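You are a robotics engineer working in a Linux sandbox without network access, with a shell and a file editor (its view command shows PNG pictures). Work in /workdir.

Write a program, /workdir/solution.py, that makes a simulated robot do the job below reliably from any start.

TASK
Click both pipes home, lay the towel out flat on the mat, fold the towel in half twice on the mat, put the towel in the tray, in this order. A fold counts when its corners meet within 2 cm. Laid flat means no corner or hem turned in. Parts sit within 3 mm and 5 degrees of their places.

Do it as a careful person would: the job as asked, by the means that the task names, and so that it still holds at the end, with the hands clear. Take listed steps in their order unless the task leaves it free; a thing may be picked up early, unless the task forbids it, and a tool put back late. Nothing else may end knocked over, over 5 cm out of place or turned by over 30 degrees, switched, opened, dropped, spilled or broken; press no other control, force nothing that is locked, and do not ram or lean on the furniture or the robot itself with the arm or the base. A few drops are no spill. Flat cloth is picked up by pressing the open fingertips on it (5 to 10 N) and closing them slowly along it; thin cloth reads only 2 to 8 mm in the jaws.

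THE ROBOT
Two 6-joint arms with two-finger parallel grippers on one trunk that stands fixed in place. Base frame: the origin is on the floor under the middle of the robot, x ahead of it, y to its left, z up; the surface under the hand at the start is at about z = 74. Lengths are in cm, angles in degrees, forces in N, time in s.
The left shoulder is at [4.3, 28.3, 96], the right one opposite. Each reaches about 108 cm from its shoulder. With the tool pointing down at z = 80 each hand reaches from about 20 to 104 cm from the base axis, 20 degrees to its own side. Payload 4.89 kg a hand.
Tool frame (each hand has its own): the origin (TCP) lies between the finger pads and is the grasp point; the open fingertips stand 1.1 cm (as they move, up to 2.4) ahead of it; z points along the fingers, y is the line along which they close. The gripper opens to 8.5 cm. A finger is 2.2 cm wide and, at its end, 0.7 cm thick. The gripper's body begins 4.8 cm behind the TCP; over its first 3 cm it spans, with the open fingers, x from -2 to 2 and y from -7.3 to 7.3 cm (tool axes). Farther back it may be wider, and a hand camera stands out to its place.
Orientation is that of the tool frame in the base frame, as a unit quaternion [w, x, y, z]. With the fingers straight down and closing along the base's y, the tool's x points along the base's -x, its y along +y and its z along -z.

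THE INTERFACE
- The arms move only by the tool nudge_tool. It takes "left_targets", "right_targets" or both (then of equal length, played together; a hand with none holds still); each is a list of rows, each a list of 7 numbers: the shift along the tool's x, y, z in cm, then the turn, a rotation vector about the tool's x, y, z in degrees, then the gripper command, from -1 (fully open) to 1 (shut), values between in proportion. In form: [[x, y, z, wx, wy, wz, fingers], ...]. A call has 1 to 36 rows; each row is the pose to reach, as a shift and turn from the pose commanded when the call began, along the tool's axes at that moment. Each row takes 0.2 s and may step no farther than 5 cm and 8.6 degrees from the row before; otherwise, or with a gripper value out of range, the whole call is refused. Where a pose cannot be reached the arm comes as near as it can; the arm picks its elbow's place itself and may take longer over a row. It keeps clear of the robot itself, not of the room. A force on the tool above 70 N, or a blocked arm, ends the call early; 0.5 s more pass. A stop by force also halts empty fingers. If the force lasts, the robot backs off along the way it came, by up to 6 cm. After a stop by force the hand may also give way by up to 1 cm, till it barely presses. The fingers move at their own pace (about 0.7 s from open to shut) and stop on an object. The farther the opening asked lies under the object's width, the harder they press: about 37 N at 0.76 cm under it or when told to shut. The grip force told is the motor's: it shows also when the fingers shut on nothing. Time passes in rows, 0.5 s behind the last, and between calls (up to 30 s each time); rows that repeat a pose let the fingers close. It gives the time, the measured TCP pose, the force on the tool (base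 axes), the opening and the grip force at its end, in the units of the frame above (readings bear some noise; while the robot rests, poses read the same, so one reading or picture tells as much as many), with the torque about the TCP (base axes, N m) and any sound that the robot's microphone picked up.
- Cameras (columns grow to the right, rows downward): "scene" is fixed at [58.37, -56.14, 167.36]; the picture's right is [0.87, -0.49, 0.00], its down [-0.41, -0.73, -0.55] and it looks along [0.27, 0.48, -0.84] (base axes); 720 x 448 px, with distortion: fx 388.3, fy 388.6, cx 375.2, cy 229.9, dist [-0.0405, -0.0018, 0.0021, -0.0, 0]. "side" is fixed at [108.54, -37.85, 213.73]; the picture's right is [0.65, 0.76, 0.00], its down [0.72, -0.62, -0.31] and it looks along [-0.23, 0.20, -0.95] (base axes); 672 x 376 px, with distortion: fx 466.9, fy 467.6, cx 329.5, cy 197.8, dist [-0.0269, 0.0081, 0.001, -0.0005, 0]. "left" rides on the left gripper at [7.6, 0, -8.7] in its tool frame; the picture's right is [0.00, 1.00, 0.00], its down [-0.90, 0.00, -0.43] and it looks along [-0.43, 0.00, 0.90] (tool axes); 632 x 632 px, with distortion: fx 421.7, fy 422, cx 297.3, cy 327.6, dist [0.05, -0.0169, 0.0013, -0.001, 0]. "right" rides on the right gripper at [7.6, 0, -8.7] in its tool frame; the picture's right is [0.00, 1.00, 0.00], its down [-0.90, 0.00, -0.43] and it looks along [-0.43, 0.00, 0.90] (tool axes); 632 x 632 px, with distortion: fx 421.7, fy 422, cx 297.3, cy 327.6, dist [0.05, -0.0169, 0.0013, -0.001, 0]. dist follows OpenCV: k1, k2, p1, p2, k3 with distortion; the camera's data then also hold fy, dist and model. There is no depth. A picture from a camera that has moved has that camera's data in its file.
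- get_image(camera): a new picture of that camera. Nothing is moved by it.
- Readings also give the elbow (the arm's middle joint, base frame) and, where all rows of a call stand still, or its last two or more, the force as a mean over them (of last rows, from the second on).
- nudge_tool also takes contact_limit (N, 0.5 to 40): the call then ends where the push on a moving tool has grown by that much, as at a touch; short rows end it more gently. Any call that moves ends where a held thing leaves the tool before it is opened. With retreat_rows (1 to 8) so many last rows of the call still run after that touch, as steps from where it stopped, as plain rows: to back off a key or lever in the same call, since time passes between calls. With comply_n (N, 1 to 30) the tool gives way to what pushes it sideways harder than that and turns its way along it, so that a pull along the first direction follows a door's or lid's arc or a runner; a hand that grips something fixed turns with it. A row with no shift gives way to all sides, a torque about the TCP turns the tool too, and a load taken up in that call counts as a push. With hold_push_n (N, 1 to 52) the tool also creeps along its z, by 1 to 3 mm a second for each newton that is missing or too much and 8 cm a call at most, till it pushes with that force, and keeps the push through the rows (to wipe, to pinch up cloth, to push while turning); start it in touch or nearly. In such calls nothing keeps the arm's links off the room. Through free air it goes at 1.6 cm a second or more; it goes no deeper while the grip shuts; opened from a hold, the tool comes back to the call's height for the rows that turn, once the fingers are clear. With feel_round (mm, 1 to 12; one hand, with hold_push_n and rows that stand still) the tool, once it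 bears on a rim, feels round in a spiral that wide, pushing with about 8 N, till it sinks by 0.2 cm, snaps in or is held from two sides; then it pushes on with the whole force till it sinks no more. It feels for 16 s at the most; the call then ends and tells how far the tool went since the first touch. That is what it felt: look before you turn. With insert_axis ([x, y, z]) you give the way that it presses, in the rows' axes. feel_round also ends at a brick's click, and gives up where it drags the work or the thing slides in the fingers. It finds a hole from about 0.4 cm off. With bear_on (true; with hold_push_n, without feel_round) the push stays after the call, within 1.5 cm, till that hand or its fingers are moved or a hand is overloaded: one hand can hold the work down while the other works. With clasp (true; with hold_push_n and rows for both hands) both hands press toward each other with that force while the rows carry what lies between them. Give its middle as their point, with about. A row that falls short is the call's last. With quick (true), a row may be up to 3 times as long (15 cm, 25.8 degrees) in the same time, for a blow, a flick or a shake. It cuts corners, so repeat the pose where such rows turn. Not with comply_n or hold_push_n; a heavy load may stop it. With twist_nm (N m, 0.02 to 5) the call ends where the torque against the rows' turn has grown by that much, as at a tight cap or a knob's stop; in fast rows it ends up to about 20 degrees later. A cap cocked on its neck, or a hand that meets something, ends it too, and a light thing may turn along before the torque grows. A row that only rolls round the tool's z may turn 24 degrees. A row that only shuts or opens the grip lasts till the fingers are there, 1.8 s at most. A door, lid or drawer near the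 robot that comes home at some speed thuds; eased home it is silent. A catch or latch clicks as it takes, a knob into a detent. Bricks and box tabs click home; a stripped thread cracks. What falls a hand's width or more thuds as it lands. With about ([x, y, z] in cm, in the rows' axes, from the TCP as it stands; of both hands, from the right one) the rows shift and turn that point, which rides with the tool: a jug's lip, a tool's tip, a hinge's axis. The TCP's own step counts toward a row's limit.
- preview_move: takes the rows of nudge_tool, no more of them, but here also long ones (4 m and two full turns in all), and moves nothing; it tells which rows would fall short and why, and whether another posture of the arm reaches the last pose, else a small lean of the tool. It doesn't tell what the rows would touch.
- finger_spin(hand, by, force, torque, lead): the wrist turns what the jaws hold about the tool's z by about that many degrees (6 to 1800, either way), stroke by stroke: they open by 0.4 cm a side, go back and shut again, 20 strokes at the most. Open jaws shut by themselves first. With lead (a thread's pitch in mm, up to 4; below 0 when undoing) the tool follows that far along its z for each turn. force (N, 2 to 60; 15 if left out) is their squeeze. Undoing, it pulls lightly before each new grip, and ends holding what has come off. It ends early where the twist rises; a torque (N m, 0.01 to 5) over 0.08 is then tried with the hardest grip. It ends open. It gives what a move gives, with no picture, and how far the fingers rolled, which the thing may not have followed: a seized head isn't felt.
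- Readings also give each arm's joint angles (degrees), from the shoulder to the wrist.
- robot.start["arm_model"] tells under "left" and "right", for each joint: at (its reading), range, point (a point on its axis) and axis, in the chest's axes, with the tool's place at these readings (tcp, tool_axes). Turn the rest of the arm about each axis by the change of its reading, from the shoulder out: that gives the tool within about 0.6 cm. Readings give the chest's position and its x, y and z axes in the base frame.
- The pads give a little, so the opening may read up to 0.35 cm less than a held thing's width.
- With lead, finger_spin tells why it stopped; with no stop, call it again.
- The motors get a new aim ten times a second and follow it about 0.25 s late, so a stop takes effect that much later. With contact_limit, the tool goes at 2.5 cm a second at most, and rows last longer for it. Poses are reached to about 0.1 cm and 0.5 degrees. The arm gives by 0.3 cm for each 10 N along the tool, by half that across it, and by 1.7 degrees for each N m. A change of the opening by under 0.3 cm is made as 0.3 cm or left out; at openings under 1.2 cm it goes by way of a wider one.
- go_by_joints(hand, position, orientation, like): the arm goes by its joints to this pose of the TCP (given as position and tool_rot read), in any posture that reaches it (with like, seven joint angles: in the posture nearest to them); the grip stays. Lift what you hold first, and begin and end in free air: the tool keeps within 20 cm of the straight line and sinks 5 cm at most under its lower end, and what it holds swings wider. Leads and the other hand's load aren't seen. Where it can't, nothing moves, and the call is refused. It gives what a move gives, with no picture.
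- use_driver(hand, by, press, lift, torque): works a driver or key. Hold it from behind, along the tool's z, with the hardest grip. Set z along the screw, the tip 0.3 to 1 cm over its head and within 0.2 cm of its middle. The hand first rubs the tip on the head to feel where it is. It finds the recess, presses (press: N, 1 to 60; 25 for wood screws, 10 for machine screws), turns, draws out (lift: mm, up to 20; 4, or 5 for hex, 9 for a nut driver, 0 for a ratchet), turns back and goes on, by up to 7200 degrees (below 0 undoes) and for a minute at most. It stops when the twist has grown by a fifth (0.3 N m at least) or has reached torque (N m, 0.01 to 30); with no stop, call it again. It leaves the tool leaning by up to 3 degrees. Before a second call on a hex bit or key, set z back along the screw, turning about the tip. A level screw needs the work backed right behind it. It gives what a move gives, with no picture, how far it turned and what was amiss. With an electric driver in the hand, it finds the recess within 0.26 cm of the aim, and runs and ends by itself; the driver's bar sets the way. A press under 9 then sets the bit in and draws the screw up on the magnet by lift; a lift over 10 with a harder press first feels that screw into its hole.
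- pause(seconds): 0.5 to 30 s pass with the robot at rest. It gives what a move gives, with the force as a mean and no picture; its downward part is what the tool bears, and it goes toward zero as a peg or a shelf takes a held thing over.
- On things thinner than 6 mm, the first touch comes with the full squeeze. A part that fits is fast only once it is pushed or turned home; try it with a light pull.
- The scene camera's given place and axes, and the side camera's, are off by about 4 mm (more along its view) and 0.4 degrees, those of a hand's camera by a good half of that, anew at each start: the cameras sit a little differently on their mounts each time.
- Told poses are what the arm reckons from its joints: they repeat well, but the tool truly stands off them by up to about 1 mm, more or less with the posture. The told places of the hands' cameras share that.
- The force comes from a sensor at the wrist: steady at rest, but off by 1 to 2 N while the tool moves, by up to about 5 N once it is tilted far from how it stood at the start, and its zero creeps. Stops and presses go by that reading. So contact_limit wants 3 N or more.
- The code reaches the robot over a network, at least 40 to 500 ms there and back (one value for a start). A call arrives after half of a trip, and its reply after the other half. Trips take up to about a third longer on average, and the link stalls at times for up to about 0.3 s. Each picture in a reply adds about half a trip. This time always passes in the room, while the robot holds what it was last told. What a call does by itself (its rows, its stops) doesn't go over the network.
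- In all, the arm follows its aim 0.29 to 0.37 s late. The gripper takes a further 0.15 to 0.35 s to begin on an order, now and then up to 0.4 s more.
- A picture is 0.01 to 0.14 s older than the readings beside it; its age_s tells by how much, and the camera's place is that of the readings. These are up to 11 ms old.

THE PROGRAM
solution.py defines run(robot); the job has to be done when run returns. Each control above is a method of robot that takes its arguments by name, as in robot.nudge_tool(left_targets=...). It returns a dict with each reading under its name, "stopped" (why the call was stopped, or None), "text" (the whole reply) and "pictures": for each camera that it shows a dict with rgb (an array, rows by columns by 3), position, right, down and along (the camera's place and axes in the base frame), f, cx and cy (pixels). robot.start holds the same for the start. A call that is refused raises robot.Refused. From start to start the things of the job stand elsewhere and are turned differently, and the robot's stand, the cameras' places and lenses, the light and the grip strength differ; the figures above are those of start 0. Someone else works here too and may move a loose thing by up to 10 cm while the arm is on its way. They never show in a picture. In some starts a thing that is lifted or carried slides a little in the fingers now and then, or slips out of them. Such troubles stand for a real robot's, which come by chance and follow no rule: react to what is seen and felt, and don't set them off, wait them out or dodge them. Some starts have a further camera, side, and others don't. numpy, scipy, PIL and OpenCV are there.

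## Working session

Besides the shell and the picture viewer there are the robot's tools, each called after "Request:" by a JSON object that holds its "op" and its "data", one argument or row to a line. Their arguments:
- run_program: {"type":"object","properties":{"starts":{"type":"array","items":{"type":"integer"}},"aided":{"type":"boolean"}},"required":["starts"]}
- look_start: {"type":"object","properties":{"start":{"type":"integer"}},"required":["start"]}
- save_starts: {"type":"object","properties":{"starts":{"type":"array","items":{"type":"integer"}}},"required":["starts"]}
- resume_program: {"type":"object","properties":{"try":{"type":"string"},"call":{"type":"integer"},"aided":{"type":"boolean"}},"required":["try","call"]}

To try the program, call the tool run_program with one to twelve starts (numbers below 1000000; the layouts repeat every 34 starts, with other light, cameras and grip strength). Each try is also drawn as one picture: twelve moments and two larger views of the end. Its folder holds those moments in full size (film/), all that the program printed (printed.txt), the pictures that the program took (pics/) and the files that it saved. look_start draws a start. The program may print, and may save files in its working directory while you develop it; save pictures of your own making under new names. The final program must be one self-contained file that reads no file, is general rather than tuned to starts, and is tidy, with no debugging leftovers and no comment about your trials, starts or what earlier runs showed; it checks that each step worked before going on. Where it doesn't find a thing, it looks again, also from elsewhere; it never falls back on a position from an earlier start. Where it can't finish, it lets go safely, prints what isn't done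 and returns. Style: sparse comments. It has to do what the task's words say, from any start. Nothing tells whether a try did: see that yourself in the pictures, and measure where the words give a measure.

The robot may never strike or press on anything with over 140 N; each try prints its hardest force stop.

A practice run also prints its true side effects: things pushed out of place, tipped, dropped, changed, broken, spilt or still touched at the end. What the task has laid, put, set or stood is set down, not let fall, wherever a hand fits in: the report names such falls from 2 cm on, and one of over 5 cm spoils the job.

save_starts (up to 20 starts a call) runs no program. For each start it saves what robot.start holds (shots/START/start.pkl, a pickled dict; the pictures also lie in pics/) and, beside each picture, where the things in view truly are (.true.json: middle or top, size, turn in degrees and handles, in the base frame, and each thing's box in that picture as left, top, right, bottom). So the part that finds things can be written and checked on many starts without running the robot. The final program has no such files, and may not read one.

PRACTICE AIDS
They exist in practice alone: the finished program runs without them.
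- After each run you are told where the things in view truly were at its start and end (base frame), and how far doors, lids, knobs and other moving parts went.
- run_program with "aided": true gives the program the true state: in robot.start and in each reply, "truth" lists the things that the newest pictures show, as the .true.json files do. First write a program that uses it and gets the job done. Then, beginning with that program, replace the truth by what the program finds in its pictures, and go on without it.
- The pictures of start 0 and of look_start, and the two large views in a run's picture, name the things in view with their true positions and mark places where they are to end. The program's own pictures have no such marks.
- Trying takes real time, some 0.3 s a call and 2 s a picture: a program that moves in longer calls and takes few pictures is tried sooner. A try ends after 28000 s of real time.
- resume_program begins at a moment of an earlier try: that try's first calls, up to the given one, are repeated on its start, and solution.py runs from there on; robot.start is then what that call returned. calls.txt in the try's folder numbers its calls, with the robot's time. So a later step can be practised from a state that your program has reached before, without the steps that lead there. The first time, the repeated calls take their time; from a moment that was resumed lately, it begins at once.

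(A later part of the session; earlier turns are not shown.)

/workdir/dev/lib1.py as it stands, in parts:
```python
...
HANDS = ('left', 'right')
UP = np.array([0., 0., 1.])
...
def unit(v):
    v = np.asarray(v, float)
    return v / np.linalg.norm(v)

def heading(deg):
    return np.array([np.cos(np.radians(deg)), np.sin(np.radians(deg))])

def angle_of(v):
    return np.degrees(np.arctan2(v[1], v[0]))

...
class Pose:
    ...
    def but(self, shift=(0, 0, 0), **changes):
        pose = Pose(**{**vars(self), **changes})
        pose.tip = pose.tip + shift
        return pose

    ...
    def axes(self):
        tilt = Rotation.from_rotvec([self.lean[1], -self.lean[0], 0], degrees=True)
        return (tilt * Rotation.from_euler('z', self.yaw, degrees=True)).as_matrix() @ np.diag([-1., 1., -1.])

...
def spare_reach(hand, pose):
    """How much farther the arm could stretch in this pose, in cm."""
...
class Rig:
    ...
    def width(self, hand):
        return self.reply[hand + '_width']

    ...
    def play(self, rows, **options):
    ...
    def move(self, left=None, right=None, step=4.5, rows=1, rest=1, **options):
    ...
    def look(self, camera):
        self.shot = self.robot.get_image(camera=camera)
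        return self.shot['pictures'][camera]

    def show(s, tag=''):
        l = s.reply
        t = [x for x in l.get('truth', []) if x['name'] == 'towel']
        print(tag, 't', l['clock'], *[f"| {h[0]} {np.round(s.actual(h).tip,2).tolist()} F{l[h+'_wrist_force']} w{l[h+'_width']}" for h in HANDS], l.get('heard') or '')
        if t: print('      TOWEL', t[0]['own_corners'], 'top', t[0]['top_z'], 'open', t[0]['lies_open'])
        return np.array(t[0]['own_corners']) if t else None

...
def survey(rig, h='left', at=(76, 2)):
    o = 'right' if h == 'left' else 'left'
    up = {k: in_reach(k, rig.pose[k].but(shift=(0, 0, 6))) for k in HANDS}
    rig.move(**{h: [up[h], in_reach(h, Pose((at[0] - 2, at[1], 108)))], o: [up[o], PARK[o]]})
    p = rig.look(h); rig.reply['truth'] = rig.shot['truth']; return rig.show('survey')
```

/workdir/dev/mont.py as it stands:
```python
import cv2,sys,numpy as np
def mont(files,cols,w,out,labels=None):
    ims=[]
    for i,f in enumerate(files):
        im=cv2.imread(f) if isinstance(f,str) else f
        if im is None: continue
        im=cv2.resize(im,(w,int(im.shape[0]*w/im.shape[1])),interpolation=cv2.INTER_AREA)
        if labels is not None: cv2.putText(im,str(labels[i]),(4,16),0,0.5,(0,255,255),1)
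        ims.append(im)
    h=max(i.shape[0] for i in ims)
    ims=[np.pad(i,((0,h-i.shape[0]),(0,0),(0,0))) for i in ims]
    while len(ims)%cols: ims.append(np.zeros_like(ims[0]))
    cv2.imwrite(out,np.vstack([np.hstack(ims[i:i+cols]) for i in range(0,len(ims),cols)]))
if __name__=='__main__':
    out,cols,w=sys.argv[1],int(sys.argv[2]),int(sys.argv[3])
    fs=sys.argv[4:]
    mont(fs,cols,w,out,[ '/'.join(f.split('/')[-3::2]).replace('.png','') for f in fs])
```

View /workdir/dev/m.png

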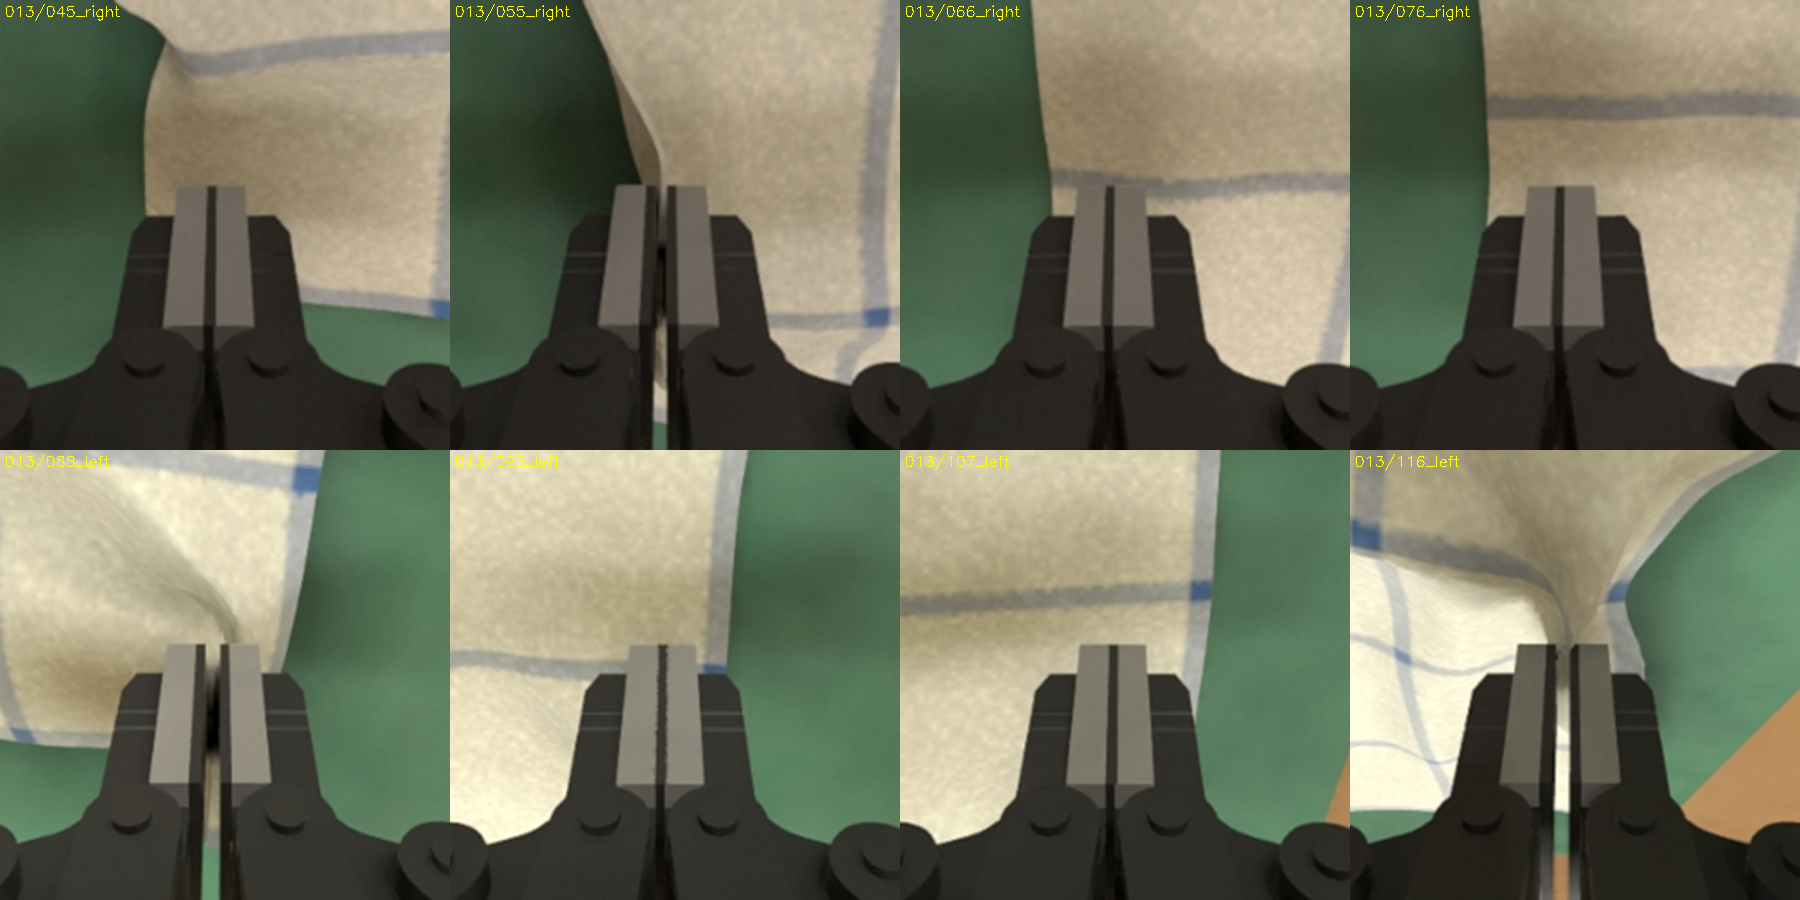

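```bash
cd /workdir; cat >> dev/lib1.py <<'E'

def v3(v, z=0.): return np.array([v[0], v[1], z], float)
def pinch3(rig, plan, z=74.4, push=7, look=False, lift=1.0, still=1.0):
    """plan: hand -> (pose at cloth level, inward unit vector). Both hands together."""
    rig.move(**{h: [p.but(shift=(0, 0, 6)), p.but(shift=(0, 0, 2))] for h, (p, _) in plan.items()})
    for h, (p, inward) in plan.items():
        if spare_reach(h, p) < 1: print('   REACH', h, spare_reach(h, p))
        rig.go(h, p.but(shift=(0, 0, -1)), step=.5, rest=0, contact_limit=4)
        down = (rig.pose[h].axes.T @ -UP).tolist()
        rig.go(h, rig.pose[h], rows=2, rest=0, hold_push_n=push, insert_axis=down)
        zt = rig.pose[h].tip[2]
        if look: rig.look(h)
        q = rig.pose[h]; g = q.gap
        gaps = list(np.arange(g - .3, 1.35, -.3)) + [0, 0, 0, 0]
        sh = [0] + [(g - x) / 2 for x in gaps[:-4]]; sh += [sh[-1] + .35, g / 2, g / 2]
        rig.play({h: [q.but(gap=x, shift=v3(inward) * s * still) for x, s in zip(gaps, sh)]}, hold_push_n=push, insert_axis=down)
        w0 = rig.width(h)
        rig.go(h, rig.pose[h].but(shift=(0, 0, lift + .35)), step=1)
        rig.show(f'pinched {h} at z {zt:.2f} w0 {w0}')
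        if look: rig.look(h)
E
cat > dev/e11.py <<'E'
def run(robot):
    rig = Rig(robot)
    C=rig.show()[:,:2]
    far={'left':C[0],'right':C[1]}; near={'left':C[3],'right':C[2]}
    u=unit(C[3]+C[2]-C[0]-C[1]); v=unit(C[0]-C[1]); side={'left':-v,'right':v}
    g,e,d=3.4,.6,1.0
    yaw=angle_of(-u)
    plan={h:(Pose(v3(far[h]+side[h]*(e+g/2)+u*d,74.4),yaw,(0,0),g),side[h]) for h in HANDS}
    pinch3(rig,plan,look=True)
    a={h:rig.pose[h] for h in HANDS}
    L=29-2*d
    def at(s,z,pitch,gap=0,out=0): return {h:a[h].but(tip=v3(a[h].tip[:2]+u*s-side[h]*out,z),lean=pitch*heading(yaw),gap=gap) for h in HANDS}
    def go(ws,**k): rig.move([w['left'] for w in ws],[w['right'] for w in ws],**k); return rig.show()
    go([at(4,80,5),at(L/2,85,35),at(L-5,80,65),at(L-.5,76.2,75)],step=2)
    rig.look('left');rig.look('right');rig.look('side')
    go([at(L-.5,76.2,75,2.4,1.2)],rest=3)
    rig.look('left');rig.look('right')
    go([at(L+3,79,75,2.4,1.2),at(L+3,86,30,2.4,1.2)])
    survey(rig)
E
cat dev/lib1.py dev/e11.py > solution.py
```

```text
(no output)
```

Request:
{"op": "resume_program", "data": {
  "try": "012_start0",
  "call": 26,
  "aided": true
}}

```text
start 0: the program ran to its end; ended at 78 s after 23 calls; force stops 0; side effects: none; picture: runs/014_start0/film.png
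truly, at the start (base frame, cm): overflow pipe middle [94.2, -23.0, 76.6], turned 177.0 degrees; overflow pipe middle [93.8, -30.0, 76.6], turned 177.0 degrees; towel middle [77.6, 34.7, 75.7], its own corners [[74.4, 43.0, 74.1], [81.9, 38.4, 74.1], [79.9, 20.9, 74.5], [66.4, 36.3, 74.2]], 32% lying open; mat top [79.0, 1.7, 74.3], turned -90.0 degrees; wet tray top [73.1, -32.8, 74.4], turned -90.0 degrees; tray middle [76.0, -32.8, 75.4], turned -90.0 degrees; pipe holder middle [94.0, -26.5, 74.8], turned -93.0 degrees
truly, at the end (base frame, cm): overflow pipe middle [94.2, -23.0, 76.6], turned 177.0 degrees; overflow pipe middle [93.8, -30.0, 76.6], turned 177.0 degrees; towel middle [66.7, 0.9, 74.9], its own corners [[58.0, 13.2, 75.0], [64.9, -12.5, 75.3], [61.4, -14.0, 74.4], [60.4, 14.3, 74.4]], 45% lying open; mat top [79.0, 1.7, 74.3], turned -90.0 degrees; wet tray top [73.1, -32.8, 74.4], turned -90.0 degrees; tray middle [76.0, -32.8, 75.4], turned -90.0 degrees; pipe holder middle [94.0, -26.5, 74.8], turned -93.0 degrees
 t 46.4 | l [74.08, 2.0, 107.99] F[0.0, -0.8, -0.3] w8.47 | r [64.03, -36.12, 98.11] F[0.7, -0.2, -0.4] w8.52 
      TOWEL [[89.1, 18.7, 74.7], [91.4, -10.2, 74.4], [62.3, -13.5, 74.8], [61.1, 14.2, 74.5]] top 75.7 open 0.98
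   miss left [-0.1   0.   -0.41]
pinched left at z 74.38 w0 0.55 t 57.8 | l [88.3, 14.61, 75.43] F[0.0, -0.8, -1.0] w0.19 | r [90.11, -7.88, 76.42] F[0.6, -0.2, 0.3] w3.36 
      TOWEL [[89.9, 14.7, 74.7], [91.7, -9.7, 74.4], [62.7, -13.5, 74.9], [61.4, 14.8, 74.5]] top 76.5 open 0.94
   miss right [-0.07  0.08 -0.38]
pinched right at z 74.41 w0 0.19 t 65.7 | l [88.3, 14.61, 75.42] F[0.2, -0.4, -1.0] w0.19 | r [89.95, -6.12, 75.45] F[0.6, -0.4, -0.5] w0.19 
      TOWEL [[89.9, 14.7, 74.7], [90.8, -7.3, 74.5], [64.1, -14.5, 74.4], [61.6, 14.3, 74.7]] top 76.8 open 0.89
   miss right [-0.08 -0.16  0.31]
 t 70.4 | l [62.03, 10.96, 76.23] F[-0.2, -2.2, -1.5] w0.19 | r [63.62, -9.86, 76.51] F[2.5, -1.0, 4.3] w0.19 
      TOWEL [[63.1, 11.0, 77.7], [64.5, -11.2, 77.1], [62.2, -14.1, 74.9], [60.4, 13.9, 74.4]] top 78.0 open 0.42
 t 72.4 | l [61.93, 12.18, 76.22] F[0.0, -2.8, -2.3] w2.4 | r [63.86, -10.82, 75.93] F[0.6, -0.4, 0.3] w2.4 
      TOWEL [[61.5, 12.5, 77.8], [64.8, -12.4, 75.4], [61.9, -13.6, 74.4], [60.3, 14.2, 74.4]] top 77.8 open 0.42
   miss right [ 0.2   0.05 -0.21]
 t 75.0 | l [58.48, 11.78, 86.02] F[-0.7, -1.1, -0.7] w2.4 | r [60.53, -11.32, 85.79] F[1.0, -0.5, -0.8] w2.4 
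      TOWEL [[58.0, 13.2, 75.0], [64.9, -12.5, 75.3], [61.4, -14.0, 74.4], [60.4, 14.3, 74.4]] top 77.6 open 0.45
survey t 77.6 | l [73.98, 2.0, 107.94] F[-0.5, 0.3, -0.8] w8.47 | r [63.89, -35.96, 98.06] F[1.0, -0.4, -0.8] w8.52 
      TOWEL [[58.0, 13.2, 75.0], [64.9, -12.5, 75.3], [61.4, -14.0, 74.4], [60.4, 14.3, 74.4]] top 77.6 open 0.45
```

```bash
cd /workdir; python3 dev/mont.py dev/m.png 4 480 $(ls runs/014_start0/pics/*.png | tail -10)
```

```text
(no output)
```

View /workdir/dev/m.png

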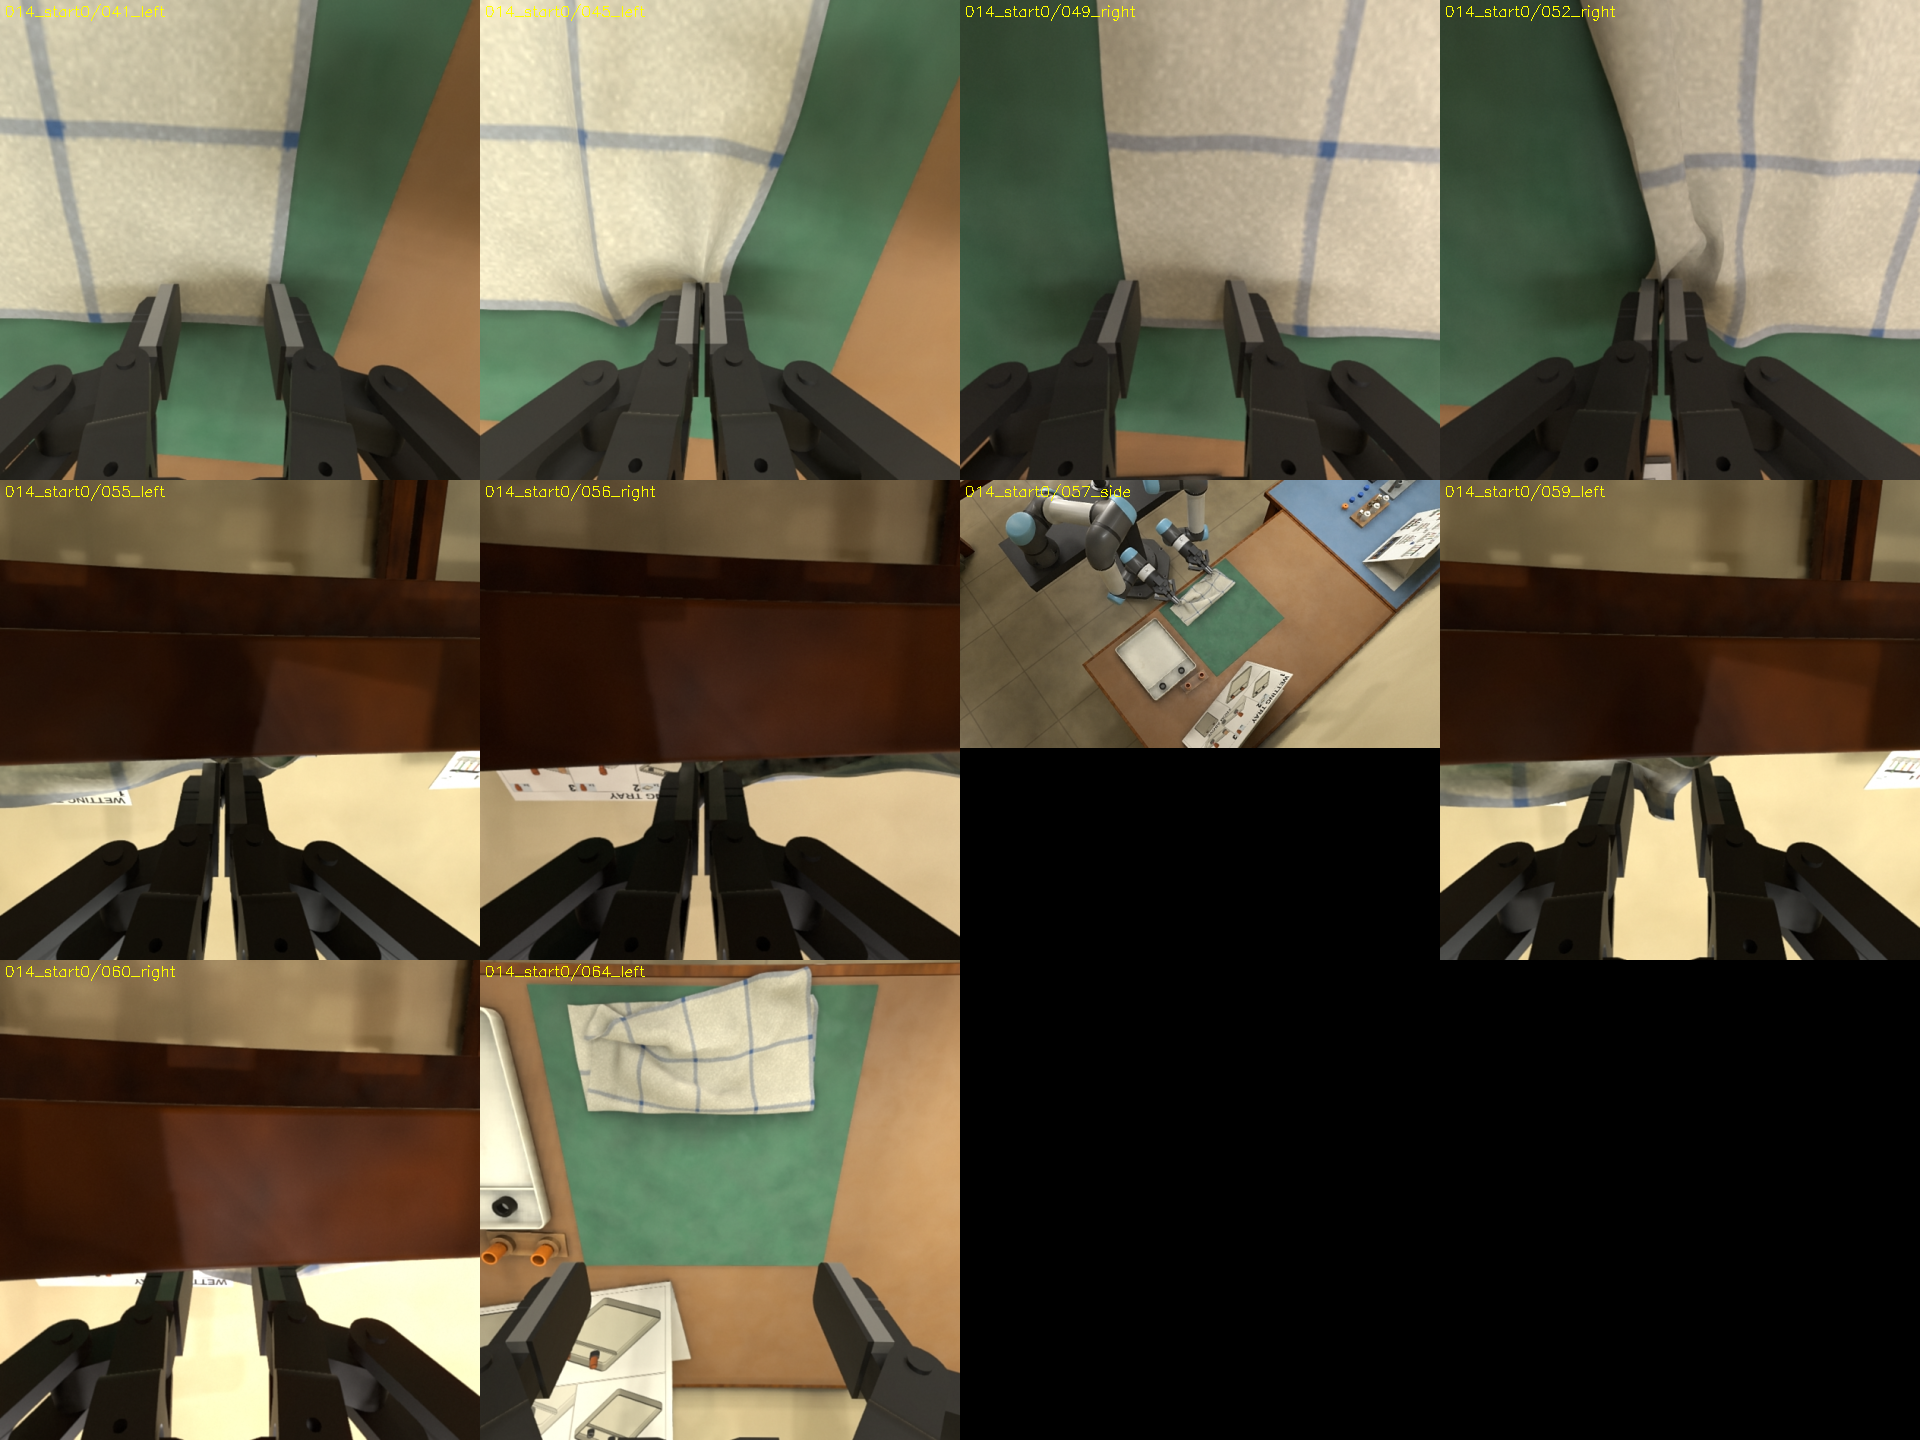

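```bash
cd /workdir; cat > dev/e12.py <<'E'
def run(robot):
    rig = Rig(robot)
    C=rig.show()[:,:2]
    mid={'left':(C[0]+C[3])/2,'right':(C[1]+C[2])/2}
    v=unit(mid['left']-mid['right']); side={'left':-v,'right':v}; u=np.array([v[1],-v[0]])
    g,d=4.0,2.0
    yaw={'left':angle_of(-v),'right':angle_of(v)}
    plan={h:(Pose(v3(mid[h]+side[h]*d,74.4),yaw[h],(0,0),g),side[h]) for h in HANDS}
    pinch3(rig,plan,look=True,still=0)
    a={h:rig.pose[h] for h in HANDS}
    half=np.linalg.norm(a['left'].tip-a['right'].tip)/2
    def at(x,z,lean=0,gap=0): return {h:Pose((x,1.7+s*half,z),-90*s,(lean,0),gap) for h,s in zip(HANDS,(1,-1))}
    def go(ws,**k): rig.move([w['left'] for w in ws],[w['right'] for w in ws],**k); return rig.show()
    go([{h:a[h].but(shift=(0,0,14)) for h in HANDS},at(83,90)],step=2,rest=2)
    rig.look('left');rig.look('right');rig.look('scene')
    go([at(79,86.5,10),at(67,77.5,35),at(64,75.6,45)],step=2)
    rig.look('left');rig.look('right')
    go([at(64,75.6,45,1.5)],rest=2)
    rig.look('left');rig.look('right')
    go([at(61,78,45,1.5),at(61,84,20,1.5)])
    survey(rig)
E
cat dev/lib1.py dev/e12.py > solution.py
```

```text
(no output)
```

Request:
{"op": "resume_program", "data": {
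  "try": "012_start0",
  "call": 26,
  "aided": true
}}

```text
start 0: the program ran to its end; ended at 84 s after 26 calls; force stops 0; side effects: none; picture: runs/015_start0/film.png
truly, at the start (base frame, cm): overflow pipe middle [94.2, -23.0, 76.6], turned 177.0 degrees; overflow pipe middle [93.8, -30.0, 76.6], turned 177.0 degrees; towel middle [77.6, 34.7, 75.7], its own corners [[74.4, 43.0, 74.1], [81.9, 38.4, 74.1], [79.9, 20.9, 74.5], [66.4, 36.3, 74.2]], 32% lying open; mat top [79.0, 1.7, 74.3], turned -90.0 degrees; wet tray top [73.1, -32.8, 74.4], turned -90.0 degrees; tray middle [76.0, -32.8, 75.4], turned -90.0 degrees; pipe holder middle [94.0, -26.5, 74.8], turned -93.0 degrees
truly, at the end (base frame, cm): overflow pipe middle [94.2, -23.0, 76.6], turned 177.0 degrees; overflow pipe middle [93.8, -30.0, 76.6], turned 177.0 degrees; towel middle [70.1, 1.7, 74.5], its own corners [[77.2, 16.8, 75.5], [76.9, -12.2, 74.8], [77.2, -13.2, 74.4], [75.4, 14.8, 74.8]], 53% lying open; mat top [79.0, 1.7, 74.3], turned -90.0 degrees; wet tray top [73.1, -32.8, 74.4], turned -90.0 degrees; tray middle [76.0, -32.8, 75.4], turned -90.0 degrees; pipe holder middle [94.0, -26.5, 74.8], turned -93.0 degrees
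 t 46.4 | l [74.08, 2.0, 107.99] F[0.0, -0.8, -0.3] w8.47 | r [64.03, -36.12, 98.11] F[0.7, -0.2, -0.4] w8.52 
      TOWEL [[89.1, 18.7, 74.7], [91.4, -10.2, 74.4], [62.3, -13.5, 74.8], [61.1, 14.2, 74.5]] top 75.7 open 0.98
   miss left [-0.1   0.01 -0.36]
pinched left at z 74.29 w0 0.19 t 59.4 | l [75.05, 14.45, 75.42] F[-0.2, -0.8, -0.4] w0.19 | r [76.62, -9.75, 76.4] F[0.6, 0.0, 0.5] w4.01 
      TOWEL [[87.6, 19.2, 74.7], [91.4, -9.6, 74.4], [62.2, -13.0, 74.9], [62.6, 15.5, 74.4]] top 76.8 open 0.93
   miss right [-0.08 -0.03 -0.32]
pinched right at z 74.32 w0 0.24 t 68.1 | l [75.05, 14.45, 75.43] F[-0.3, -0.5, -0.8] w0.19 | r [76.61, -9.75, 75.51] F[0.5, -0.4, -0.3] w0.24 
      TOWEL [[87.7, 18.6, 74.7], [89.5, -10.5, 74.4], [63.8, -13.4, 74.9], [62.7, 15.1, 74.6]] top 77.0 open 0.88
 t 71.6 | l [83.02, 13.84, 89.99] F[-0.5, 0.1, -0.6] w0.19 | r [82.97, -10.45, 89.91] F[0.1, -0.3, -0.4] w0.24 
      TOWEL [[84.7, 16.9, 76.8], [85.1, -11.8, 76.9], [81.0, -13.3, 76.7], [83.6, 15.1, 77.4]] top 91.3 open 0.1
 t 75.5 | l [64.0, 13.83, 75.58] F[-0.4, -1.5, -1.2] w0.19 | r [63.95, -10.42, 75.58] F[1.4, -0.3, -0.2] w0.24 
      TOWEL [[77.1, 16.8, 75.6], [76.9, -12.2, 74.8], [77.2, -13.2, 74.4], [75.4, 14.8, 74.8]] top 76.6 open 0.5
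 t 77.6 | l [64.01, 13.81, 75.58] F[-0.9, -1.1, -0.8] w1.51 | r [63.95, -10.42, 75.57] F[1.7, -0.9, -0.3] w1.51 
      TOWEL [[77.2, 16.8, 75.5], [76.9, -12.2, 74.8], [77.2, -13.2, 74.4], [75.4, 14.8, 74.8]] top 76.0 open 0.51
 t 79.8 | l [61.03, 13.8, 84.01] F[-0.7, -0.7, -1.3] w1.51 | r [60.97, -10.47, 83.97] F[0.7, -0.4, -0.8] w1.51 
      TOWEL [[77.2, 16.8, 75.5], [76.9, -12.2, 74.8], [77.2, -13.2, 74.4], [75.4, 14.8, 74.8]] top 75.5 open 0.53
survey t 83.8 | l [74.04, 2.0, 108.04] F[-0.3, -0.7, -0.3] w8.52 | r [64.02, -36.02, 97.99] F[0.6, 0.1, 0.3] w8.52 
      TOWEL [[77.2, 16.8, 75.5], [76.9, -12.2, 74.8], [77.2, -13.2, 74.4], [75.4, 14.8, 74.8]] top 75.5 open 0.53
```

```bash
cd /workdir; python3 dev/mont.py dev/m.png 4 480 $(ls runs/015_start0/pics/*.png | tail -12)
```

```text
(no output)
```

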